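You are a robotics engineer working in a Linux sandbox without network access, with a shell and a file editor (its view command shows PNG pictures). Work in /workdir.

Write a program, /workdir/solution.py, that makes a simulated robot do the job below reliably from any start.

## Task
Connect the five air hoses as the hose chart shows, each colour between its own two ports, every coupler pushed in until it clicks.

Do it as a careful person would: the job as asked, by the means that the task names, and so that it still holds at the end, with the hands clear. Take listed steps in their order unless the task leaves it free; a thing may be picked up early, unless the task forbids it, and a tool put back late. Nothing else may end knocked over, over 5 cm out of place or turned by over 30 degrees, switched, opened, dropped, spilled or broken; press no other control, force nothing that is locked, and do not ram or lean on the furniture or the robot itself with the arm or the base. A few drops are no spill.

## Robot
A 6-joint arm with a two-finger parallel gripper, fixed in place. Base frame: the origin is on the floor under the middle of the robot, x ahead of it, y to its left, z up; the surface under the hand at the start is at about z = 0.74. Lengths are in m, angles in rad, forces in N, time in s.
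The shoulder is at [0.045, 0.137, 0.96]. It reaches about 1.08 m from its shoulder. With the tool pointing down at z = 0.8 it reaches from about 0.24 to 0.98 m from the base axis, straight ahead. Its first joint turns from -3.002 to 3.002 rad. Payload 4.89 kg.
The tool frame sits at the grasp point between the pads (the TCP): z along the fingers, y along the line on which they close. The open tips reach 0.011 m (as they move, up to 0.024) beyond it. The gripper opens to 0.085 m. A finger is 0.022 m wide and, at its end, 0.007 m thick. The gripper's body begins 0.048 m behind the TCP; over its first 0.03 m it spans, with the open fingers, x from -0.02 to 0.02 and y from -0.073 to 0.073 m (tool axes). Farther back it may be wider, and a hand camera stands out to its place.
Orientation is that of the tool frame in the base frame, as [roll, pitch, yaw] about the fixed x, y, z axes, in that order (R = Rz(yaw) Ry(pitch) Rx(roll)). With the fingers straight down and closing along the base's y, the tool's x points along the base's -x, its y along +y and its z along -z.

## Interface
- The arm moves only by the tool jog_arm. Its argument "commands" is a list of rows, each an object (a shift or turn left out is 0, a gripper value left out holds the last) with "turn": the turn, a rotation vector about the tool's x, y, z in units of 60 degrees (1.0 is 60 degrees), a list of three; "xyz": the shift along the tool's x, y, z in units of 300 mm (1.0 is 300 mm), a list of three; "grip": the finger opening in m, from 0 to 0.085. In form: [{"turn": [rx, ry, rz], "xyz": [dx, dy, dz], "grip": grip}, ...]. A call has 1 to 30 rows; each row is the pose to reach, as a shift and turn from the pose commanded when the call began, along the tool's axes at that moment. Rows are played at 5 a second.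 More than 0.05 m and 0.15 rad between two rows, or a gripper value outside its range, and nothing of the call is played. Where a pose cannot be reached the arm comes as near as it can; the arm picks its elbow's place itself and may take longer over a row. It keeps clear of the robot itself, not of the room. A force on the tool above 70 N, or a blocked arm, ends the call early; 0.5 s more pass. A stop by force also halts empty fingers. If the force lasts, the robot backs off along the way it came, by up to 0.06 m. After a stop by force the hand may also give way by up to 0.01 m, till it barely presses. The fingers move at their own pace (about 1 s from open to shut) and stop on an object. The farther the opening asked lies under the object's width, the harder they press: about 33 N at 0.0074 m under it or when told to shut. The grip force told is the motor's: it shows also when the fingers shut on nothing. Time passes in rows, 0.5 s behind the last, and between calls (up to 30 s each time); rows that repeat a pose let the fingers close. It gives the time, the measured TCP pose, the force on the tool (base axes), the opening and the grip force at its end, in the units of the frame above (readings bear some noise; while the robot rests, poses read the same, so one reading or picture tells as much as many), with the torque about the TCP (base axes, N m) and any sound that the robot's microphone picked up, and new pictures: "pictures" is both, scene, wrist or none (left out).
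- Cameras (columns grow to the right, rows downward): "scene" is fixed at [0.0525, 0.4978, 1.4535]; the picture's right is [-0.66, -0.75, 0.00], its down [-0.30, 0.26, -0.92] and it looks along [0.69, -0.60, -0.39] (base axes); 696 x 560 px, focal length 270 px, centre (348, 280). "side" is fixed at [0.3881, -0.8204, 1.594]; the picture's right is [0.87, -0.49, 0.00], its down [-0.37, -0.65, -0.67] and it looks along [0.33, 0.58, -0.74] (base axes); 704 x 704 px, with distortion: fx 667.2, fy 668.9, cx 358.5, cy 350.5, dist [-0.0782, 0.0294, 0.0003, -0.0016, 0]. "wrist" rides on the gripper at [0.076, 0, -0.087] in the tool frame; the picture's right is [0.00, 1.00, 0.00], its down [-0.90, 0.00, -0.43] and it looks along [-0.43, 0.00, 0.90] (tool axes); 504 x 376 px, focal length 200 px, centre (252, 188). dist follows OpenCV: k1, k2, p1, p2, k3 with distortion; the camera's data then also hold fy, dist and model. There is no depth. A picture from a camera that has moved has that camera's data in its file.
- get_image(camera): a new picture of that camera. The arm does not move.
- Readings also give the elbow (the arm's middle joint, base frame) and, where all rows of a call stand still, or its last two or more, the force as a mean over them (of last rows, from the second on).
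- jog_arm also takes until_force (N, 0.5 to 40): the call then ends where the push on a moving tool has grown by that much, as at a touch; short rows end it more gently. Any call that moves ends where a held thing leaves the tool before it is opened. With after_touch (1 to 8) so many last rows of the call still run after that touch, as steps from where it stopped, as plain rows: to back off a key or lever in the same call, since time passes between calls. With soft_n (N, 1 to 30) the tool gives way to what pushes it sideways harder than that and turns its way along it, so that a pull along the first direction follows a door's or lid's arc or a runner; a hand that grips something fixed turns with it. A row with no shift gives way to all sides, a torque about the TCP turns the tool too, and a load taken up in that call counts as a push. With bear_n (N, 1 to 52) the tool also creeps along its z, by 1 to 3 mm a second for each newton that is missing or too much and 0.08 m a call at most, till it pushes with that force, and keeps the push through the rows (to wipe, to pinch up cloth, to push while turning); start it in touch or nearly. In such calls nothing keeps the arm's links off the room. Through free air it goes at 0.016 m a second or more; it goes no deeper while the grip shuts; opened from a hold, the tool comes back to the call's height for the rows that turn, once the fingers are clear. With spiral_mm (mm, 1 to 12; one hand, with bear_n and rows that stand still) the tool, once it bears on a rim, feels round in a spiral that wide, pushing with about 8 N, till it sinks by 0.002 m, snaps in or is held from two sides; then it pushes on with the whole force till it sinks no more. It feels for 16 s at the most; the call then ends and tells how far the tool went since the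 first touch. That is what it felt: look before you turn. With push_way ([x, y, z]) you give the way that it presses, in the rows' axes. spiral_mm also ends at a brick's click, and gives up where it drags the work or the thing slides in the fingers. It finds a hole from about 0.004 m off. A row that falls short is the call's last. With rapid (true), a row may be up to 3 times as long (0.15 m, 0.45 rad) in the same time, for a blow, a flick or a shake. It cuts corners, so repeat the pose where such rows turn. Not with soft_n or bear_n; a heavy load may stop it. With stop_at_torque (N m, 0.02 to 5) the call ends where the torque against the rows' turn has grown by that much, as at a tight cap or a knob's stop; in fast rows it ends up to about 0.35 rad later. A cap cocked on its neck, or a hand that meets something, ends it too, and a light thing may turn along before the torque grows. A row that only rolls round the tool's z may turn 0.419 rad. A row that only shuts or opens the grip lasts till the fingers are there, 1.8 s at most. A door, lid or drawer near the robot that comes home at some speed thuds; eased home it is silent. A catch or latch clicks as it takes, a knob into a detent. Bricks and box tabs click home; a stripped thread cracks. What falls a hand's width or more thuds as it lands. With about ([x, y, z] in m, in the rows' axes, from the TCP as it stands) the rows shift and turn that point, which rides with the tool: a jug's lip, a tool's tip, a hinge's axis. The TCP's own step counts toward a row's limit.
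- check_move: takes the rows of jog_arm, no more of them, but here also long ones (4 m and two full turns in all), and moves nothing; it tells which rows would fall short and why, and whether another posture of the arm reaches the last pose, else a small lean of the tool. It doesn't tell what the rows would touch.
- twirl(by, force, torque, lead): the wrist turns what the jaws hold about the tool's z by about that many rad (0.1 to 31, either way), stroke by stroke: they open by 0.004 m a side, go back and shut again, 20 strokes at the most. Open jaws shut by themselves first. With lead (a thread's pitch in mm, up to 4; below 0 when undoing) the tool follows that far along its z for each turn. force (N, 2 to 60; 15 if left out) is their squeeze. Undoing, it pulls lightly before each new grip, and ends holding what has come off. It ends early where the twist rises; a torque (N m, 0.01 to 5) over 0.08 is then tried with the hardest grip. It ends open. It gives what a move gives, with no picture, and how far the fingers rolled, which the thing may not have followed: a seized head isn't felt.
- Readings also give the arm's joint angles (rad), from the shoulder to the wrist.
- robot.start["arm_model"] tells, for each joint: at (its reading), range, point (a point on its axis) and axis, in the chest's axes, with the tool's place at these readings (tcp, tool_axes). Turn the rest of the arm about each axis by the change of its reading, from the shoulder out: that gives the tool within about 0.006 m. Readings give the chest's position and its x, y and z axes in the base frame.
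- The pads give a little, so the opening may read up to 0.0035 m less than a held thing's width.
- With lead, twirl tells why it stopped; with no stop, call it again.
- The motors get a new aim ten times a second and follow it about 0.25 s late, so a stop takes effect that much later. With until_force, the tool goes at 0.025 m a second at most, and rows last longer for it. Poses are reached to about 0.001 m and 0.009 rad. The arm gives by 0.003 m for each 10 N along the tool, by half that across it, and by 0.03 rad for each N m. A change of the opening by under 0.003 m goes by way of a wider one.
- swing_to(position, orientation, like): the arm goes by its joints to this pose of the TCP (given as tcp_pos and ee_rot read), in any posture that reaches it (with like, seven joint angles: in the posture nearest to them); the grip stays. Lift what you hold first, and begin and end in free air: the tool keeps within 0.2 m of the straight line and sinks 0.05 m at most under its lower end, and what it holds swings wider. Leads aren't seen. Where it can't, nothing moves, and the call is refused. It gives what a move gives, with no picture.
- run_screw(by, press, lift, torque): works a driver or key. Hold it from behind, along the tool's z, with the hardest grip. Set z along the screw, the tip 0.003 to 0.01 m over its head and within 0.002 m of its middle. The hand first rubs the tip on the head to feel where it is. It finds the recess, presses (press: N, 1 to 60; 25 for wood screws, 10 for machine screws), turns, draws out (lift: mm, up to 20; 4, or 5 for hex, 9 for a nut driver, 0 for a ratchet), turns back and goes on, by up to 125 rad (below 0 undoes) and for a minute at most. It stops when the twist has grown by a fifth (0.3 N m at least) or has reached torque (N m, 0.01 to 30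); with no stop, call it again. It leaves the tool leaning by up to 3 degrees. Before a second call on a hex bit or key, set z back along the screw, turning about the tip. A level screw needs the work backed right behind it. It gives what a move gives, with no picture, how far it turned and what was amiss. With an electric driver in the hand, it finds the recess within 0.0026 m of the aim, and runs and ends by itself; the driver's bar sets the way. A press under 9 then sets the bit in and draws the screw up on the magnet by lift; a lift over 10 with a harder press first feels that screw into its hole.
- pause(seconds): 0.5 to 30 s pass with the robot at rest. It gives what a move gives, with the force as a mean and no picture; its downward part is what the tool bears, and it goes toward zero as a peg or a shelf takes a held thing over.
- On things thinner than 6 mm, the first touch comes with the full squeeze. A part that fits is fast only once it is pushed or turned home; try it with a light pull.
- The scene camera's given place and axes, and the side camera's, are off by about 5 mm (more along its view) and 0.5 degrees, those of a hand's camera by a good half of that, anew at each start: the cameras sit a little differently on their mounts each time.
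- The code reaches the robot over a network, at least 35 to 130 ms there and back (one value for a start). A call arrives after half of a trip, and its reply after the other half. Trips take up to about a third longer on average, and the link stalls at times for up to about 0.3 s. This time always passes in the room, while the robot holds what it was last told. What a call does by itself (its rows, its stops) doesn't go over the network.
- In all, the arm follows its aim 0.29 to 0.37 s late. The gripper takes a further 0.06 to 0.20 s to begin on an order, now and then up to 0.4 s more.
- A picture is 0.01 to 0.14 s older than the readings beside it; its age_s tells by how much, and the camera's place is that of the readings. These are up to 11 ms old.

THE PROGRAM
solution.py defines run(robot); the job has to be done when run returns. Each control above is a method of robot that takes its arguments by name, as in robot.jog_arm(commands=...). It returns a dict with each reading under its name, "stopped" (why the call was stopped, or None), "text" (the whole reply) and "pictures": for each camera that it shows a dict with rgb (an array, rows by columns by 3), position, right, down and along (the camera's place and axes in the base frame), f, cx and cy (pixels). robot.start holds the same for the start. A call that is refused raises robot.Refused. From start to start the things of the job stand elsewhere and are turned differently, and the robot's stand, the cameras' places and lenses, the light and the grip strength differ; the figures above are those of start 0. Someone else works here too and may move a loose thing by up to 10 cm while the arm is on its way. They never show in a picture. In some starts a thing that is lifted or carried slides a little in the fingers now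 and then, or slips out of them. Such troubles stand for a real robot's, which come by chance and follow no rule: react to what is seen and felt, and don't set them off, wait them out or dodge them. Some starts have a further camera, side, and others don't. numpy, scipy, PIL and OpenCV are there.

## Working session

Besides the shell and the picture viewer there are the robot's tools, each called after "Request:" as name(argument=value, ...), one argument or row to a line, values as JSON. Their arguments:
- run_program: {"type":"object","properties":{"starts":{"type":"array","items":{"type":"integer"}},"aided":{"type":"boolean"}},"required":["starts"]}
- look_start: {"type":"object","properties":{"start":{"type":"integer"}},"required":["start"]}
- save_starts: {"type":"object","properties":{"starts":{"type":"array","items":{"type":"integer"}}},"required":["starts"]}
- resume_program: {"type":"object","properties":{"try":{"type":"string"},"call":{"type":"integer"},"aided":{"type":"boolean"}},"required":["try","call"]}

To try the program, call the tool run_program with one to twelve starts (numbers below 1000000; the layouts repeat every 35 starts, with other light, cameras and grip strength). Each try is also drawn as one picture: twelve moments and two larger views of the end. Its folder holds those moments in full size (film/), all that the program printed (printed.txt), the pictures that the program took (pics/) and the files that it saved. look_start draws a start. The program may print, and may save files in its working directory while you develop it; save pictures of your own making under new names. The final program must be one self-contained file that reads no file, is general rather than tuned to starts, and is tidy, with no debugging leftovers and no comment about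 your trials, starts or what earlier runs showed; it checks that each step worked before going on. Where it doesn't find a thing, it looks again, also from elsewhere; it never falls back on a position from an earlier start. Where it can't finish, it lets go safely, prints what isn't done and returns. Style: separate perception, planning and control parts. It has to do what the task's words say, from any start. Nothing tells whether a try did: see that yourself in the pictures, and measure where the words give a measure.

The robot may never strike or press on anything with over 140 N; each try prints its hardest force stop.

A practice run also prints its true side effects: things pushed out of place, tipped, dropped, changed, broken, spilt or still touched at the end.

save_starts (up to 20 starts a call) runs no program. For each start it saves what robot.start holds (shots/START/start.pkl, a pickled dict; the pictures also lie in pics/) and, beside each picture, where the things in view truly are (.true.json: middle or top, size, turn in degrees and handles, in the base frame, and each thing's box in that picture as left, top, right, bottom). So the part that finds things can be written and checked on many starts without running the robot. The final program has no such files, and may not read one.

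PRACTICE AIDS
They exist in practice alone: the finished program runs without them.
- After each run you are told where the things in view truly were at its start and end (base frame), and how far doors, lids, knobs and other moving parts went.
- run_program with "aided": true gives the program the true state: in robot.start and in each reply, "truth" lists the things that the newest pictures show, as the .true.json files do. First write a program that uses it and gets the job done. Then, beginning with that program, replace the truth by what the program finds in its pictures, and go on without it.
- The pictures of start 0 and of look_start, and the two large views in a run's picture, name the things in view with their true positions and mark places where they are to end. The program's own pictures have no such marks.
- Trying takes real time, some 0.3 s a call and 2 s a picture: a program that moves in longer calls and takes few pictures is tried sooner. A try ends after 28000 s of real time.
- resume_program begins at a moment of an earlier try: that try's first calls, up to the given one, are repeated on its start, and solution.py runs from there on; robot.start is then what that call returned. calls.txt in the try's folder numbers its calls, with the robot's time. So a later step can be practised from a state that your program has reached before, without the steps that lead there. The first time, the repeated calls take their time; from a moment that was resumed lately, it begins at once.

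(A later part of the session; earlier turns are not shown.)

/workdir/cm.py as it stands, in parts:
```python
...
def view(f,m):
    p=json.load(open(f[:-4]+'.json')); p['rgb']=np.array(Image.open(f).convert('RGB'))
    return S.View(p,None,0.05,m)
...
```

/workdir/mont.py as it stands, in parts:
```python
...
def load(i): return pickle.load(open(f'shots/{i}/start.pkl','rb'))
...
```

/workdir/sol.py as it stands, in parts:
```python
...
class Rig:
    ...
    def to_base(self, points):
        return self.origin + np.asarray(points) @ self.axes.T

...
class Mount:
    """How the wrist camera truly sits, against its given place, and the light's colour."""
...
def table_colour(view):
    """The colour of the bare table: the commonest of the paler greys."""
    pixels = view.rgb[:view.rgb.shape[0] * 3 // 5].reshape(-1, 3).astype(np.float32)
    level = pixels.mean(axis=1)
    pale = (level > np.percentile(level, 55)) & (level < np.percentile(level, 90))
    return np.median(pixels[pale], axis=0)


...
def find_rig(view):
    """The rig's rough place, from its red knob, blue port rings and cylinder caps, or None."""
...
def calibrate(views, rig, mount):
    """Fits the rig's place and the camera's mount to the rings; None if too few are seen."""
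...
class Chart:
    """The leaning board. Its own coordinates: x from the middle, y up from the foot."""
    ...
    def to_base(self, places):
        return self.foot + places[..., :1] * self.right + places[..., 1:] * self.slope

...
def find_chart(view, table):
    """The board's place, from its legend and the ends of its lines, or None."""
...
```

Request:
run_program(
  starts=[3015,3020,3025,3050,3055,3060,3085,3090,3095,3120,3125,3130],
)

```text
start 3015: the program ran to its end; ended at 1325 s after 819 calls; force stops 0; side effects: none; picture: runs/044_start3015/film.png
truly, at the start (base frame, m): blue hose middle [0.626, -0.177, 0.744]; blue coupler middle [0.597, -0.026, 0.747], turned -169.0 degrees; blue coupler middle [0.654, -0.328, 0.747], turned -169.0 degrees; red hose middle [0.821, -0.088, 0.745]; red coupler middle [0.854, 0.117, 0.747], turned 165.0 degrees; red coupler middle [0.785, -0.294, 0.748], turned -101.0 degrees; yellow hose middle [0.803, -0.155, 0.743]; yellow coupler middle [0.809, 0.138, 0.747], turned 175.0 degrees; yellow coupler middle [0.795, -0.449, 0.747], turned 174.0 degrees; green hose middle [0.6, -0.357, 0.744]; green coupler middle [0.549, -0.181, 0.747], turned -164.0 degrees; green coupler middle [0.65, -0.534, 0.747], turned -164.0 degrees; black hose middle [0.932, -0.187, 0.746]; black coupler middle [0.885, 0.005, 0.747], turned 178.0 degrees; black coupler middle [0.992, -0.374, 0.748], turned -76.0 degrees
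truly, at the end (base frame, m): blue hose middle [0.737, -0.12, 0.885]; blue coupler middle [0.726, -0.1, 0.805], turned 44.0 degrees; blue coupler middle [0.727, -0.168, 0.805], turned -179.0 degrees; red hose middle [0.756, -0.111, 0.889]; red coupler middle [0.726, 0.01, 0.806], turned 0.0 degrees; red coupler middle [0.727, -0.204, 0.805], turned 138.0 degrees; yellow hose middle [0.729, -0.073, 0.859]; yellow coupler middle [0.727, -0.276, 0.805], turned 1.0 degrees; yellow coupler middle [0.727, 0.12, 0.805], turned 180.0 degrees; green hose middle [0.741, -0.299, 0.895]; green coupler middle [0.727, -0.24, 0.805], turned 46.0 degrees; green coupler middle [0.727, -0.385, 0.805], turned -180.0 degrees; black hose middle [0.748, -0.405, 0.899]; black coupler middle [0.727, -0.312, 0.805], turned -45.0 degrees; black coupler middle [0.727, -0.495, 0.805], turned -135.0 degrees

start 3020: the program ran to its end; ended at 1316 s after 804 calls; force stops 0; side effects: none; picture: runs/044_start3020/film.png
truly, at the start (base frame, m): blue hose middle [0.679, -0.136, 0.744]; blue coupler middle [0.633, 0.01, 0.747], turned -162.0 degrees; blue coupler middle [0.72, -0.284, 0.747], turned -166.0 degrees; red hose middle [0.943, -0.129, 0.747]; red coupler middle [0.89, 0.072, 0.747], turned -168.0 degrees; red coupler middle [1.038, -0.311, 0.748], turned 37.0 degrees; yellow hose middle [0.928, -0.207, 0.743]; yellow coupler middle [0.987, 0.079, 0.747], turned 166.0 degrees; yellow coupler middle [0.887, -0.497, 0.747], turned 174.0 degrees; green hose middle [0.722, -0.361, 0.744]; green coupler middle [0.737, -0.179, 0.747], turned 178.0 degrees; green coupler middle [0.729, -0.543, 0.747], turned -167.0 degrees; black hose middle [0.849,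 -0.247, 0.744]; black coupler middle [0.873, -0.051, 0.747], turned 163.0 degrees; black coupler middle [0.851, -0.445, 0.747], turned -178.0 degrees
truly, at the end (base frame, m): blue hose middle [0.786, -0.092, 0.888]; blue coupler middle [0.776, -0.05, 0.805], turned 1.0 degrees; blue coupler middle [0.777, -0.118, 0.806], turned 136.0 degrees; red hose middle [0.749, -0.058, 0.89]; red coupler middle [0.776, 0.06, 0.805], turned -46.0 degrees; red coupler middle [0.777, -0.154, 0.805], turned -64.0 degrees; yellow hose middle [0.765, -0.017, 0.85]; yellow coupler middle [0.777, -0.226, 0.805], turned 0.0 degrees; yellow coupler middle [0.777, 0.17, 0.805], turned -135.0 degrees; green hose middle [0.788, -0.25, 0.897]; green coupler middle [0.777, -0.19, 0.806], turned 47.0 degrees; green coupler middle [0.777, -0.335, 0.805], turned -179.0 degrees; black hose middle [0.798, -0.341, 0.897]; black coupler middle [0.777, -0.262, 0.805], turned 44.0 degrees; black coupler middle [0.777, -0.445, 0.805], turned 179.0 degrees

start 3025: the program ran to its end; ended at 1210 s after 737 calls; force stops 0; side effects: none; picture: runs/044_start3025/film.png
truly, at the start (base frame, m): blue hose middle [0.593, -0.229, 0.744]; blue coupler middle [0.618, -0.078, 0.747], turned 171.0 degrees; blue coupler middle [0.566, -0.381, 0.747], turned 171.0 degrees; red hose middle [0.849, -0.133, 0.745]; red coupler middle [0.867, 0.073, 0.747], turned 160.0 degrees; red coupler middle [0.868, -0.339, 0.747], turned -159.0 degrees; yellow hose middle [0.808, -0.328, 0.743]; yellow coupler middle [0.895, -0.05, 0.747], turned 152.0 degrees; yellow coupler middle [0.747, -0.614, 0.747], turned 164.0 degrees; green hose middle [0.635, -0.415, 0.744]; green coupler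 middle [0.624, -0.232, 0.747], turned -177.0 degrees; green coupler middle [0.643, -0.598, 0.747], turned -177.0 degrees; black hose middle [0.899, -0.281, 0.746]; black coupler middle [0.945, -0.089, 0.747], turned -12.0 degrees; black coupler middle [0.846, -0.472, 0.747], turned 165.0 degrees
truly, at the end (base frame, m): blue hose middle [0.745, -0.169, 0.882]; blue coupler middle [0.726, -0.15, 0.805], turned 45.0 degrees; blue coupler middle [0.727, -0.218, 0.805], turned 180.0 degrees; red hose middle [0.745, -0.159, 0.896]; red coupler middle [0.727, -0.04, 0.805], turned 1.0 degrees; red coupler middle [0.727, -0.254, 0.805], turned 136.0 degrees; yellow hose middle [0.727, -0.122, 0.861]; yellow coupler middle [0.727, -0.327, 0.805], turned 48.0 degrees; yellow coupler middle [0.727, 0.07, 0.805], turned 136.0 degrees; green hose middle [0.741, -0.349, 0.895]; green coupler middle [0.727, -0.29, 0.805], turned 45.0 degrees; green coupler middle [0.727, -0.435, 0.805], turned -179.0 degrees; black hose middle [0.762, -0.452, 0.892]; black coupler middle [0.727, -0.545, 0.805], turned -30.0 degrees; black coupler middle [0.727, -0.362, 0.805], turned -179.0 degrees

start 3050: the program ran to its end; ended at 1392 s after 827 calls; force stops 0; side effects: none; picture: runs/044_start3050/film.png
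truly, at the start (base frame, m): blue hose middle [0.626, -0.177, 0.744]; blue coupler middle [0.597, -0.026, 0.747], turned -169.0 degrees; blue coupler middle [0.654, -0.328, 0.747], turned -169.0 degrees; red hose middle [0.821, -0.088, 0.745]; red coupler middle [0.854, 0.117, 0.747], turned 165.0 degrees; red coupler middle [0.785, -0.294, 0.748], turned -101.0 degrees; yellow hose middle [0.803, -0.155, 0.743]; yellow coupler middle [0.809, 0.138, 0.747], turned 175.0 degrees; yellow coupler middle [0.795, -0.449, 0.747], turned 174.0 degrees; green hose middle [0.6, -0.357, 0.744]; green coupler middle [0.549, -0.181, 0.747], turned -164.0 degrees; green coupler middle [0.65, -0.534, 0.747], turned -164.0 degrees; black hose middle [0.932, -0.187, 0.746]; black coupler middle [0.885, 0.005, 0.747], turned 178.0 degrees; black coupler middle [0.992, -0.374, 0.748], turned -76.0 degrees
truly, at the end (base frame, m): blue hose middle [0.738, -0.12, 0.885]; blue coupler middle [0.726, -0.1, 0.805], turned 42.0 degrees; blue coupler middle [0.727, -0.168, 0.805], turned -179.0 degrees; red hose middle [0.751, -0.109, 0.897]; red coupler middle [0.727, 0.01, 0.805], turned 0.0 degrees; red coupler middle [0.727, -0.204, 0.805], turned 137.0 degrees; yellow hose middle [0.715, -0.087, 0.843]; yellow coupler middle [0.728, 0.12, 0.805], turned -1.0 degrees; yellow coupler middle [0.727, -0.276, 0.805], turned -179.0 degrees; green hose middle [0.734, -0.301, 0.897]; green coupler middle [0.726, -0.24, 0.805], turned 43.0 degrees; green coupler middle [0.727, -0.385, 0.805], turned 180.0 degrees; black hose middle [0.743, -0.404, 0.901]; black coupler middle [0.727, -0.312, 0.805], turned -45.0 degrees; black coupler middle [0.727, -0.495, 0.805], turned -90.0 degrees

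start 3055: the program ran to its end; ended at 1518 s after 864 calls; force stops 0; side effects: none; picture: runs/044_start3055/film.png
truly, at the start (base frame, m): blue hose middle [0.679, -0.136, 0.744]; blue coupler middle [0.633, 0.01, 0.747], turned -162.0 degrees; blue coupler middle [0.72, -0.284, 0.747], turned -166.0 degrees; red hose middle [0.943, -0.129, 0.747]; red coupler middle [0.89, 0.072, 0.747], turned -168.0 degrees; red coupler middle [1.038, -0.311, 0.748], turned 37.0 degrees; yellow hose middle [0.928, -0.207, 0.743]; yellow coupler middle [0.987, 0.079, 0.747], turned 166.0 degrees; yellow coupler middle [0.887, -0.497, 0.747], turned 174.0 degrees; green hose middle [0.722, -0.361, 0.744]; green coupler middle [0.737, -0.179, 0.747], turned 178.0 degrees; green coupler middle [0.729, -0.543, 0.747], turned -167.0 degrees; black hose middle [0.849, -0.247, 0.744]; black coupler middle [0.873, -0.051, 0.747], turned 163.0 degrees; black coupler middle [0.851, -0.445, 0.747], turned -178.0 degrees
truly, at the end (base frame, m): blue hose middle [0.788, -0.092, 0.887]; blue coupler middle [0.776, -0.05, 0.805], turned -1.0 degrees; blue coupler middle [0.777, -0.118, 0.805], turned 137.0 degrees; red hose middle [0.781, -0.053, 0.902]; red coupler middle [0.776, 0.06, 0.805], turned -91.0 degrees; red coupler middle [0.777, -0.154, 0.805], turned -75.0 degrees; yellow hose middle [0.779, -0.009, 0.912]; yellow coupler middle [0.777, -0.226, 0.805], turned 1.0 degrees; yellow coupler middle [0.777, 0.17, 0.805], turned -162.0 degrees; green hose middle [0.79, -0.25, 0.897]; green coupler middle [0.777, -0.19, 0.806], turned 41.0 degrees; green coupler middle [0.776, -0.335, 0.805], turned -178.0 degrees; black hose middle [0.798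, -0.341, 0.897]; black coupler middle [0.777, -0.262, 0.805], turned 43.0 degrees; black coupler middle [0.777, -0.445, 0.805], turned -180.0 degrees

start 3060: the program ran to its end; ended at 1182 s after 719 calls; force stops 0; side effects: none; picture: runs/044_start3060/film.png
truly, at the start (base frame, m): blue hose middle [0.593, -0.229, 0.744]; blue coupler middle [0.618, -0.078, 0.747], turned 171.0 degrees; blue coupler middle [0.566, -0.381, 0.747], turned 171.0 degrees; red hose middle [0.849, -0.133, 0.745]; red coupler middle [0.867, 0.073, 0.747], turned 160.0 degrees; red coupler middle [0.868, -0.339, 0.747], turned -159.0 degrees; yellow hose middle [0.808, -0.328, 0.743]; yellow coupler middle [0.895, -0.05, 0.747], turned 152.0 degrees; yellow coupler middle [0.747, -0.614, 0.747], turned 164.0 degrees; green hose middle [0.635, -0.415, 0.744]; green coupler middle [0.624, -0.232, 0.747], turned -177.0 degrees; green coupler middle [0.643, -0.598, 0.747], turned -177.0 degrees; black hose middle [0.899, -0.281, 0.746]; black coupler middle [0.945, -0.089, 0.747], turned -12.0 degrees; black coupler middle [0.846, -0.472, 0.747], turned 165.0 degrees
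truly, at the end (base frame, m): blue hose middle [0.744, -0.169, 0.883]; blue coupler middle [0.726, -0.15, 0.806], turned 45.0 degrees; blue coupler middle [0.727, -0.218, 0.805], turned -180.0 degrees; red hose middle [0.741, -0.161, 0.896]; red coupler middle [0.727, -0.04, 0.805], turned 0.0 degrees; red coupler middle [0.727, -0.254, 0.805], turned 139.0 degrees; yellow hose middle [0.717, -0.119, 0.841]; yellow coupler middle [0.727, -0.326, 0.805], turned 46.0 degrees; yellow coupler middle [0.727, 0.07, 0.805], turned 179.0 degrees; green hose middle [0.74, -0.35, 0.896]; green coupler middle [0.727, -0.29, 0.805], turned 34.0 degrees; green coupler middle [0.727, -0.435, 0.805], turned -179.0 degrees; black hose middle [0.761, -0.451, 0.892]; black coupler middle [0.727, -0.545, 0.805], turned -3.0 degrees; black coupler middle [0.727, -0.362, 0.805], turned -180.0 degrees

start 3085: the program ran to its end; ended at 1254 s after 754 calls; force stops 0; side effects: none; picture: runs/044_start3085/film.png
truly, at the start (base frame, m): blue hose middle [0.626, -0.177, 0.744]; blue coupler middle [0.597, -0.027, 0.747], turned -169.0 degrees; blue coupler middle [0.654, -0.328, 0.747], turned -169.0 degrees; red hose middle [0.821, -0.089, 0.745]; red coupler middle [0.854, 0.117, 0.747], turned 165.0 degrees; red coupler middle [0.785, -0.294, 0.748], turned -101.0 degrees; yellow hose middle [0.803, -0.155, 0.743]; yellow coupler middle [0.81, 0.138, 0.747], turned 175.0 degrees; yellow coupler middle [0.795, -0.449, 0.747], turned 174.0 degrees; green hose middle [0.6, -0.357, 0.744]; green coupler middle [0.549, -0.181, 0.747], turned -164.0 degrees; green coupler middle [0.649, -0.534, 0.747], turned -164.0 degrees; black hose middle [0.932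, -0.187, 0.746]; black coupler middle [0.885, 0.005, 0.747], turned 178.0 degrees; black coupler middle [0.992, -0.374, 0.748], turned -76.0 degrees
truly, at the end (base frame, m): blue hose middle [0.735, -0.12, 0.886]; blue coupler middle [0.726, -0.1, 0.805], turned 46.0 degrees; blue coupler middle [0.727, -0.168, 0.805], turned -178.0 degrees; red hose middle [0.755, -0.111, 0.889]; red coupler middle [0.727, 0.01, 0.805], turned 1.0 degrees; red coupler middle [0.726, -0.204, 0.805], turned 136.0 degrees; yellow hose middle [0.704, -0.078, 0.807]; yellow coupler middle [0.726, -0.276, 0.805], turned 1.0 degrees; yellow coupler middle [0.727, 0.12, 0.805], turned -135.0 degrees; green hose middle [0.734, -0.3, 0.897]; green coupler middle [0.727, -0.24, 0.805], turned 48.0 degrees; green coupler middle [0.727, -0.385, 0.805], turned -179.0 degrees; black hose middle [0.738, -0.409, 0.9]; black coupler middle [0.727, -0.312, 0.805], turned -45.0 degrees; black coupler middle [0.727, -0.495, 0.805], turned -90.0 degrees

start 3090: the program ran to its end; ended at 1340 s after 838 calls; force stops 0; side effects: none; picture: runs/044_start3090/film.png
truly, at the start (base frame, m): blue hose middle [0.678, -0.136, 0.744]; blue coupler middle [0.633, 0.01, 0.747], turned -162.0 degrees; blue coupler middle [0.72, -0.284, 0.747], turned -166.0 degrees; red hose middle [0.943, -0.129, 0.747]; red coupler middle [0.89, 0.072, 0.747], turned -168.0 degrees; red coupler middle [1.038, -0.311, 0.748], turned 37.0 degrees; yellow hose middle [0.928, -0.207, 0.743]; yellow coupler middle [0.987, 0.079, 0.747], turned 166.0 degrees; yellow coupler middle [0.887, -0.497, 0.747], turned 174.0 degrees; green hose middle [0.722, -0.361, 0.744]; green coupler middle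 [0.737, -0.179, 0.747], turned 178.0 degrees; green coupler middle [0.729, -0.543, 0.747], turned -167.0 degrees; black hose middle [0.849, -0.247, 0.744]; black coupler middle [0.873, -0.051, 0.747], turned 163.0 degrees; black coupler middle [0.851, -0.445, 0.747], turned -178.0 degrees
truly, at the end (base frame, m): blue hose middle [0.788, -0.092, 0.887]; blue coupler middle [0.776, -0.05, 0.805], turned 1.0 degrees; blue coupler middle [0.777, -0.118, 0.805], turned 146.0 degrees; red hose middle [0.784, -0.055, 0.903]; red coupler middle [0.776, 0.06, 0.805], turned -90.0 degrees; red coupler middle [0.777, -0.154, 0.805], turned -86.0 degrees; yellow hose middle [0.766, -0.02, 0.846]; yellow coupler middle [0.777, -0.226, 0.805], turned 45.0 degrees; yellow coupler middle [0.777, 0.17, 0.805], turned -180.0 degrees; green hose middle [0.788, -0.251, 0.897]; green coupler middle [0.777, -0.19, 0.805], turned 45.0 degrees; green coupler middle [0.777, -0.335, 0.805], turned -179.0 degrees; black hose middle [0.798, -0.342, 0.897]; black coupler middle [0.777, -0.262, 0.805], turned 46.0 degrees; black coupler middle [0.777, -0.445, 0.805], turned -179.0 degrees

start 3095: the program ran to its end; ended at 1215 s after 741 calls; force stops 0; side effects: none; picture: runs/044_start3095/film.png
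truly, at the start (base frame, m): blue hose middle [0.593, -0.229, 0.744]; blue coupler middle [0.618, -0.078, 0.747], turned 171.0 degrees; blue coupler middle [0.566, -0.381, 0.747], turned 171.0 degrees; red hose middle [0.849, -0.133, 0.745]; red coupler middle [0.867, 0.073, 0.747], turned 160.0 degrees; red coupler middle [0.868, -0.339, 0.747], turned -159.0 degrees; yellow hose middle [0.808, -0.328, 0.743]; yellow coupler middle [0.895, -0.05, 0.747], turned 152.0 degrees; yellow coupler middle [0.747, -0.614, 0.747], turned 164.0 degrees; green hose middle [0.635, -0.415, 0.744]; green coupler middle [0.624, -0.232, 0.747], turned -177.0 degrees; green coupler middle [0.643, -0.598, 0.747], turned -177.0 degrees; black hose middle [0.899, -0.281, 0.746]; black coupler middle [0.945, -0.089, 0.747], turned -12.0 degrees; black coupler middle [0.846, -0.472, 0.747], turned 165.0 degrees
truly, at the end (base frame, m): blue hose middle [0.745, -0.169, 0.882]; blue coupler middle [0.726, -0.15, 0.805], turned 46.0 degrees; blue coupler middle [0.727, -0.218, 0.805], turned -179.0 degrees; red hose middle [0.745, -0.16, 0.896]; red coupler middle [0.727, -0.04, 0.805], turned 1.0 degrees; red coupler middle [0.727, -0.254, 0.805], turned 135.0 degrees; yellow hose middle [0.718, -0.12, 0.84]; yellow coupler middle [0.727, -0.326, 0.805], turned 46.0 degrees; yellow coupler middle [0.727, 0.07, 0.805], turned 180.0 degrees; green hose middle [0.743, -0.35, 0.895]; green coupler middle [0.727, -0.29, 0.805], turned 41.0 degrees; green coupler middle [0.727, -0.435, 0.805], turned -179.0 degrees; black hose middle [0.761, -0.452, 0.892]; black coupler middle [0.727, -0.545, 0.805], turned -35.0 degrees; black coupler middle [0.727, -0.362, 0.805], turned -179.0 degrees

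start 3120: the program ran to its end; ended at 1309 s after 794 calls; force stops 0; side effects: none; picture: runs/044_start3120/film.png
truly, at the start (base frame, m): blue hose middle [0.626, -0.177, 0.744]; blue coupler middle [0.597, -0.026, 0.747], turned -169.0 degrees; blue coupler middle [0.654, -0.328, 0.747], turned -169.0 degrees; red hose middle [0.821, -0.088, 0.745]; red coupler middle [0.854, 0.117, 0.747], turned 165.0 degrees; red coupler middle [0.785, -0.294, 0.748], turned -101.0 degrees; yellow hose middle [0.803, -0.155, 0.743]; yellow coupler middle [0.809, 0.138, 0.747], turned 175.0 degrees; yellow coupler middle [0.795, -0.449, 0.747], turned 174.0 degrees; green hose middle [0.6, -0.357, 0.744]; green coupler middle [0.549, -0.181, 0.747], turned -164.0 degrees; green coupler middle [0.65, -0.534, 0.747], turned -164.0 degrees; black hose middle [0.932, -0.187, 0.746]; black coupler middle [0.885, 0.005, 0.747], turned 178.0 degrees; black coupler middle [0.992, -0.374, 0.748], turned -76.0 degrees
truly, at the end (base frame, m): blue hose middle [0.736, -0.12, 0.885]; blue coupler middle [0.726, -0.1, 0.805], turned 45.0 degrees; blue coupler middle [0.727, -0.168, 0.805], turned -178.0 degrees; red hose middle [0.748, -0.108, 0.898]; red coupler middle [0.727, 0.01, 0.805], turned 0.0 degrees; red coupler middle [0.727, -0.204, 0.805], turned 134.0 degrees; yellow hose middle [0.721, -0.076, 0.853]; yellow coupler middle [0.727, -0.276, 0.805], turned 0.0 degrees; yellow coupler middle [0.727, 0.12, 0.805], turned 136.0 degrees; green hose middle [0.737, -0.299, 0.897]; green coupler middle [0.727, -0.24, 0.805], turned 49.0 degrees; green coupler middle [0.727, -0.385, 0.805], turned 180.0 degrees; black hose middle [0.74, -0.404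, 0.9]; black coupler middle [0.727, -0.312, 0.805], turned 3.0 degrees; black coupler middle [0.727, -0.495, 0.805], turned -138.0 degrees

start 3125: the program ran to its end; ended at 1387 s after 837 calls; force stops 0; side effects: none; picture: runs/044_start3125/film.png
truly, at the start (base frame, m): blue hose middle [0.679, -0.136, 0.744]; blue coupler middle [0.633, 0.01, 0.747], turned -162.0 degrees; blue coupler middle [0.72, -0.284, 0.747], turned -166.0 degrees; red hose middle [0.943, -0.129, 0.747]; red coupler middle [0.89, 0.072, 0.747], turned -168.0 degrees; red coupler middle [1.038, -0.311, 0.748], turned 37.0 degrees; yellow hose middle [0.928, -0.207, 0.743]; yellow coupler middle [0.987, 0.079, 0.747], turned 166.0 degrees; yellow coupler middle [0.887, -0.497, 0.747], turned 174.0 degrees; green hose middle [0.722, -0.361, 0.744]; green coupler middle [0.737, -0.179, 0.747], turned 178.0 degrees; green coupler middle [0.729, -0.543, 0.747], turned -167.0 degrees; black hose middle [0.849, -0.247, 0.744]; black coupler middle [0.873, -0.051, 0.747], turned 163.0 degrees; black coupler middle [0.851, -0.445, 0.747], turned -178.0 degrees
truly, at the end (base frame, m): blue hose middle [0.788, -0.092, 0.888]; blue coupler middle [0.776, -0.05, 0.805], turned 0.0 degrees; blue coupler middle [0.777, -0.118, 0.805], turned 136.0 degrees; red hose middle [0.76, -0.054, 0.9]; red coupler middle [0.777, 0.06, 0.805], turned -134.0 degrees; red coupler middle [0.777, -0.154, 0.805], turned -58.0 degrees; yellow hose middle [0.768, -0.019, 0.846]; yellow coupler middle [0.777, -0.226, 0.805], turned 0.0 degrees; yellow coupler middle [0.777, 0.17, 0.805], turned -178.0 degrees; green hose middle [0.787, -0.251, 0.897]; green coupler middle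 [0.777, -0.19, 0.805], turned 45.0 degrees; green coupler middle [0.777, -0.335, 0.805], turned -180.0 degrees; black hose middle [0.796, -0.341, 0.898]; black coupler middle [0.777, -0.262, 0.805], turned 45.0 degrees; black coupler middle [0.777, -0.445, 0.805], turned -179.0 degrees

start 3130: the program ran to its end; ended at 1482 s after 899 calls; force stops 0; side effects: none; picture: runs/044_start3130/film.png
truly, at the start (base frame, m): blue hose middle [0.593, -0.229, 0.744]; blue coupler middle [0.618, -0.078, 0.747], turned 171.0 degrees; blue coupler middle [0.566, -0.381, 0.747], turned 171.0 degrees; red hose middle [0.849, -0.133, 0.745]; red coupler middle [0.867, 0.073, 0.747], turned 160.0 degrees; red coupler middle [0.868, -0.339, 0.747], turned -159.0 degrees; yellow hose middle [0.808, -0.328, 0.743]; yellow coupler middle [0.895, -0.049, 0.747], turned 152.0 degrees; yellow coupler middle [0.747, -0.614, 0.747], turned 164.0 degrees; green hose middle [0.635, -0.415, 0.744]; green coupler middle [0.624, -0.232, 0.747], turned -177.0 degrees; green coupler middle [0.643, -0.598, 0.747], turned -177.0 degrees; black hose middle [0.899, -0.281, 0.746]; black coupler middle [0.945, -0.089, 0.747], turned -12.0 degrees; black coupler middle [0.846, -0.472, 0.747], turned 165.0 degrees
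truly, at the end (base frame, m): blue hose middle [0.736, -0.171, 0.886]; blue coupler middle [0.726, -0.15, 0.805], turned 55.0 degrees; blue coupler middle [0.727, -0.218, 0.805], turned 178.0 degrees; red hose middle [0.759, -0.16, 0.885]; red coupler middle [0.727, -0.04, 0.805], turned 0.0 degrees; red coupler middle [0.727, -0.254, 0.805], turned 136.0 degrees; yellow hose middle [0.718, -0.12, 0.841]; yellow coupler middle [0.727, -0.326, 0.805], turned 46.0 degrees; yellow coupler middle [0.727, 0.07, 0.805], turned 180.0 degrees; green hose middle [0.735, -0.351, 0.897]; green coupler middle [0.727, -0.29, 0.805], turned 44.0 degrees; green coupler middle [0.727, -0.435, 0.805], turned -179.0 degrees; black hose middle [0.74, -0.447, 0.9]; black coupler middle [0.727, -0.362, 0.805], turned -1.0 degrees; black coupler middle [0.727, -0.545, 0.805], turned -138.0 degrees
```

```bash
cd /workdir && cp -r src src_044 && cp solution.py solution_044.py && cat cm.py && for d in runs/044_start*; do echo "$d: $(cat $d/printed.txt | head -3) $(ls $d/pics 2>/dev/null | wc -l)"; done; python3 cm.py runs/044_start*
```

```text
import json,glob,sys,numpy as np,cv2,pickle,os
import sol as S
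from PIL import Image
def view(f,m):
    p=json.load(open(f[:-4]+'.json')); p['rgb']=np.array(Image.open(f).convert('RGB'))
    return S.View(p,None,0.05,m)
def num(f): return int(f.split('/')[-1].split('_')[0])
def base(d):
    fs=sorted(glob.glob(d+'/pics/*_wrist.png'),key=num)
    m=S.Mount(); V=[view(f,m) for f in fs]
    for v,f in zip(V,fs): v.n=num(f)
    m.white=S.table_colour(V[1]); rough=S.find_rig(V[1]); n=len(S.CALIBRATION_VIEWS)
    rig=S.calibrate(V[2:2+n],rough,m); home=S.find_chart(V[2+n],rig.table)
    return V,rig,home,V[2+n]
if __name__=='__main__':
  for d in sys.argv[1:]:
    V,rig,home,v0=base(d); out=[]
    for v in V:
        if np.linalg.norm(v.given.p-v0.given.p)<0.01 and v.given.R[:,2]@v0.given.R[:,2]>0.99:
            c=S.find_chart(v,rig.table)
            out.append(f'{v.n}:'+('%.0fmm/%.0f'%(1e3*np.linalg.norm(c.middle-home.middle),np.degrees(c.yaw-home.yaw)) if c else 'none'))
    print(d,*out)
runs/044_start3015:  330
runs/044_start3020:  328
runs/044_start3025:  300
runs/044_start3050:  348
runs/044_start3055:  350
runs/044_start3060:  300
runs/044_start3085:  316
runs/044_start3090:  336
runs/044_start3095:  314
runs/044_start3120:  332
runs/044_start3125:  342
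runs/044_start3130:  390
runs/044_start3015 26:0mm/0 66:1mm/-0 105:5mm/1 142:15mm/1 179:99mm/15 214:119mm/21 241:23mm/-4 267:18mm/-1
runs/044_start3020 25:0mm/0 65:1mm/0 94:18mm/-4 132:71mm/13 160:10mm/-0 195:11mm/-0
runs/044_start3025 26:0mm/0 72:0mm/-0 111:0mm/0 148:82mm/-11 185:94mm/-17 212:34mm/-4 238:17mm/-1
runs/044_start3050 26:0mm/0 66:3mm/1 106:5mm/1 143:3mm/1 180:68mm/10 214:168mm/25 248:166mm/25 283:162mm/27 309:98mm/19 335:11mm/-1
runs/044_start3055 26:0mm/0 69:0mm/-0 98:18mm/-4 136:27mm/2 163:23mm/0 199:23mm/0
runs/044_start3060 26:0mm/0 68:1mm/-0 107:0mm/0 145:85mm/-13 182:138mm/-29 208:38mm/-12 234:10mm/-6
runs/044_start3085 26:0mm/0 65:0mm/-0 103:6mm/2 140:7mm/-1 177:104mm/14 213:128mm/21 239:14mm/-5 265:5mm/-2
runs/044_start3090 25:0mm/0 66:1mm/0 95:18mm/-4 133:78mm/14 161:8mm/-2 196:9mm/-2
runs/044_start3095 25:0mm/0 73:1mm/0 112:0mm/-0 149:67mm/-10 186:123mm/-28 213:37mm/-9 239:15mm/-5 265:8mm/-3
runs/044_start3120 26:0mm/0 66:2mm/-1 105:5mm/-2 142:26mm/-3 179:105mm/10 215:157mm/25 251:154mm/27 277:51mm/8 303:17mm/-2
runs/044_start3125 25:0mm/0 66:1mm/0 95:18mm/-4 133:24mm/-1 160:10mm/3 186:3mm/-0 222:3mm/-0
runs/044_start3130 26:0mm/0 71:0mm/-0 110:0mm/0 147:122mm/-22 184:150mm/-34 210:95mm/-26 237:30mm/-13 262:22mm/-9 288:23mm/-7 326:23mm/-7 360:22mm/-7
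```

View /workdir/runs/044_start3130/film.png

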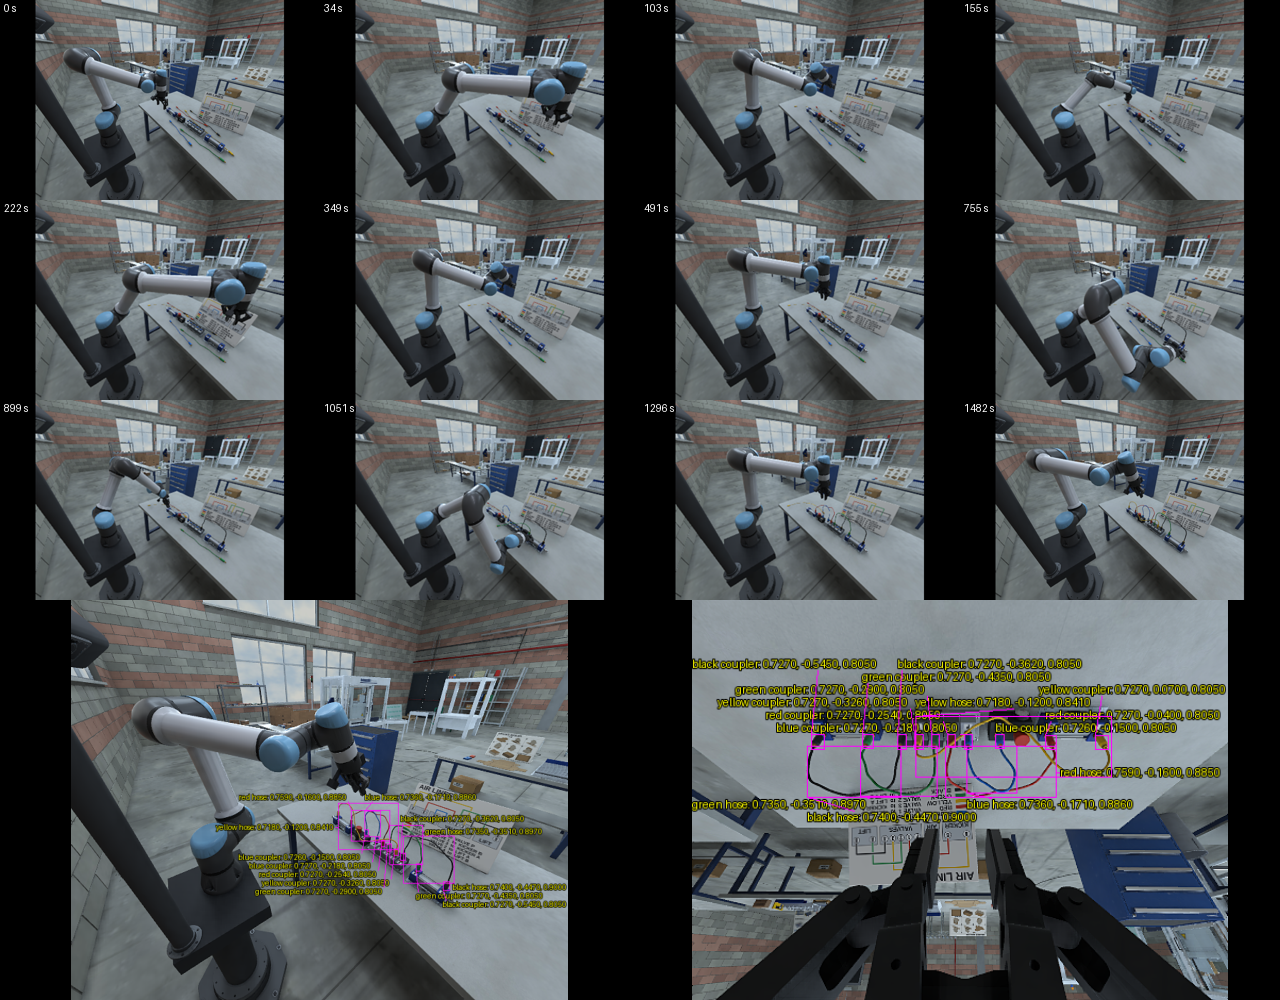

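```bash
cd /workdir && ls runs/044_start3130/film runs/044_start3130 | head -40; ls runs/044_start3130/pics | head -6; sed -n 1,30p src/25_chart.py; grep -n "class Chart" -A32 src/*.py | head -60
```

```text
runs/044_start3130:
calls.txt
film
film.png
pics
printed.txt
solution.py

runs/044_start3130/film:
00_0s.png
01_34s.png
02_103s.png
03_155s.png
04_222s.png
05_349s.png
06_491s.png
07_755s.png
08_899s.png
09_1051s.png
10_1296s.png
11_1482s.png
000_scene.json
000_scene.png
000_side.json
000_side.png
000_wrist.json
000_wrist.png
class Chart:
    """The leaning board. Its own coordinates: x from the middle, y up from the foot."""

    LEAN, HALF_WIDTH, LENGTH = np.radians(30), 0.21, 0.305
    LEGEND = 1e-3 * np.array([(-172.3, y) for y in (91.0, 72.5, 54.3, 36.0, 18.0)])
    WIRES = 1e-3 * np.array([(x, 189.0) for x in (-183, -124.2, -73.6, -25, 2, 29.2, 56.5, 83.8, 126.4, 183)])

    def __init__(self, foot, yaw):
        self.foot, self.yaw = foot, yaw
        self.right, self.back, _ = turn(UP * yaw).T
        self.slope = self.back * np.sin(self.LEAN) + UP * np.cos(self.LEAN)
        self.middle = foot + 0.097 * self.back

    def to_base(self, places):
        return self.foot + places[..., :1] * self.right + places[..., 1:] * self.slope

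    def corner(self, side):
        return self.foot + side * self.HALF_WIDTH * self.right

    def distance(self, points):
        """About the distance to the board and its stand."""
        offset = points - self.foot
        front = offset @ np.cross(self.right, self.slope)
        gaps = np.stack([np.abs(offset @ self.right) - self.HALF_WIDTH, front, -offset @ self.back,
                         offset[..., 2] - self.LENGTH * np.cos(self.LEAN), offset @ self.back - 0.2])
        return gaps.max(axis=0)

    def first_hit(self, eye, rays):
        """How many of its lengths each ray runs before it meets the board."""
        normal = np.cross(self.right, self.slope)
src/25_chart.py:1:class Chart:
src/25_chart.py-2-    """The leaning board. Its own coordinates: x from the middle, y up from the foot."""
src/25_chart.py-3-
src/25_chart.py-4-    LEAN, HALF_WIDTH, LENGTH = np.radians(30), 0.21, 0.305
src/25_chart.py-5-    LEGEND = 1e-3 * np.array([(-172.3, y) for y in (91.0, 72.5, 54.3, 36.0, 18.0)])
src/25_chart.py-6-    WIRES = 1e-3 * np.array([(x, 189.0) for x in (-183, -124.2, -73.6, -25, 2, 29.2, 56.5, 83.8, 126.4, 183)])
src/25_chart.py-7-
src/25_chart.py-8-    def __init__(self, foot, yaw):
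src/25_chart.py-9-        self.foot, self.yaw = foot, yaw
src/25_chart.py-10-        self.right, self.back, _ = turn(UP * yaw).T
src/25_chart.py-11-        self.slope = self.back * np.sin(self.LEAN) + UP * np.cos(self.LEAN)
src/25_chart.py-12-        self.middle = foot + 0.097 * self.back
src/25_chart.py-13-
src/25_chart.py-14-    def to_base(self, places):
src/25_chart.py-15-        return self.foot + places[..., :1] * self.right + places[..., 1:] * self.slope
src/25_chart.py-16-
src/25_chart.py-17-    def corner(self, side):
src/25_chart.py-18-        return self.foot + side * self.HALF_WIDTH * self.right
src/25_chart.py-19-
src/25_chart.py-20-    def distance(self, points):
src/25_chart.py-21-        """About the distance to the board and its stand."""
src/25_chart.py-22-        offset = points - self.foot
src/25_chart.py-23-        front = offset @ np.cross(self.right, self.slope)
src/25_chart.py-24-        gaps = np.stack([np.abs(offset @ self.right) - self.HALF_WIDTH, front, -offset @ self.back,
src/25_chart.py-25-                         offset[..., 2] - self.LENGTH * np.cos(self.LEAN), offset @ self.back - 0.2])
src/25_chart.py-26-        return gaps.max(axis=0)
src/25_chart.py-27-
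src/25_chart.py-28-    def first_hit(self, eye, rays):
src/25_chart.py-29-        """How many of its lengths each ray runs before it meets the board."""
src/25_chart.py-30-        normal = np.cross(self.right, self.slope)
src/25_chart.py-31-        run = (self.foot - eye) @ normal / (rays @ normal + 1e-9)
src/25_chart.py-32-        offset = eye + rays * run[..., None] - self.foot
src/25_chart.py-33-        on_board = (np.abs(offset @ self.right) < self.HALF_WIDTH) & (offset[..., 2] > 0)
```

```bash
cd /workdir && cat > ce.py <<'E'
"""Chart shift between the first and last film frame (fixed scene camera)."""
import sys,glob,json,numpy as np,cv2
from PIL import Image
from scipy.optimize import minimize
import sol as S, cm
def home_of(d):
    fs=sorted(glob.glob(d+'/pics/*_wrist.png'),key=cm.num)[:12]
    m=S.Mount(); V=[cm.view(f,m) for f in fs]
    m.white=S.table_colour(V[1]); rough=S.find_rig(V[1]); n=len(S.CALIBRATION_VIEWS)
    rig=S.calibrate(V[2:2+n],rough,m); return S.find_chart(V[2+n],rig.table)
for d in sys.argv[1:]:
    home=home_of(d); c=json.load(open(d+'/pics/000_scene.json'))
    fr=sorted(glob.glob(d+'/film/*.png')); A,B=[np.array(Image.open(f).convert('L')).astype(np.float32) for f in (fr[0],fr[-1])]
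    k=A.shape[1]/Image.open(d+'/pics/000_scene.png').size[0]
    g=np.stack(np.meshgrid(np.linspace(-.2,.2,100),np.linspace(.01,.295,70)),-1)
    def samp(im,ch):
        q=(ch.to_base(g)-c['position'])@np.array([c['right'],c['down'],c['along']]).T; x,y=q[...,0]/q[...,2],q[...,1]/q[...,2]
        if 'dist' in c:
            k1,k2,p1,p2,k3=c['dist']; r=x*x+y*y; s=1+k1*r+k2*r*r+k3*r**3; x,y=x*s+2*p1*x*y+p2*(r+2*x*x),y*s+p1*(r+2*y*y)+2*p2*x*y
        p=cv2.remap(im,(k*(c['f']*x+c['cx'])).astype(np.float32),(k*(c.get('fy',c['f'])*y+c['cy'])).astype(np.float32),cv2.INTER_LINEAR)
        p=cv2.GaussianBlur(p,(0,0),.8)-cv2.GaussianBlur(p,(0,0),4); p=np.clip(p,-12,12); return p/np.linalg.norm(p)
    T=samp(A,home)
    def ch(x):
        t=S.Chart(home.foot,home.yaw+x[2]*5); return S.Chart(home.foot+home.middle-t.middle+[x[0],x[1],0],t.yaw)
    f=lambda x:-(samp(B,ch(x))*T).sum()
    r=np.arange(-.06,.061,.01)
    xs=sorted(((a,b,e) for a in r for b in r for e in r),key=f)[:4]
    b=min((minimize(f,x,method='Nelder-Mead',options=dict(initial_simplex=np.r_[[x],np.array(x)+.004*np.eye(3)])) for x in xs),key=lambda o:o.fun)
    print(d,'%.0f mm %.0f deg  match %.2f'%(1e3*np.hypot(*b.x[:2]),np.degrees(5*b.x[2]),-b.fun))
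E
python3 ce.py runs/044_start*
```

```text
runs/044_start3015 17 mm 1 deg  match 0.79
runs/044_start3020 8 mm 0 deg  match 0.77
runs/044_start3025 9 mm -1 deg  match 0.61
runs/044_start3050 9 mm -2 deg  match 0.95
runs/044_start3055 19 mm 1 deg  match 0.70
runs/044_start3060 6 mm -3 deg  match 0.60
runs/044_start3085 7 mm 1 deg  match 0.74
runs/044_start3090 5 mm -0 deg  match 0.54
runs/044_start3095 2 mm -2 deg  match 0.58
runs/044_start3120 17 mm 0 deg  match 0.57
runs/044_start3125 1 mm -0 deg  match 0.97
runs/044_start3130 15 mm -4 deg  match 0.68
```

```bash
cd /workdir; cmp solution.py solution_044.py && echo same
```

```text
same
```

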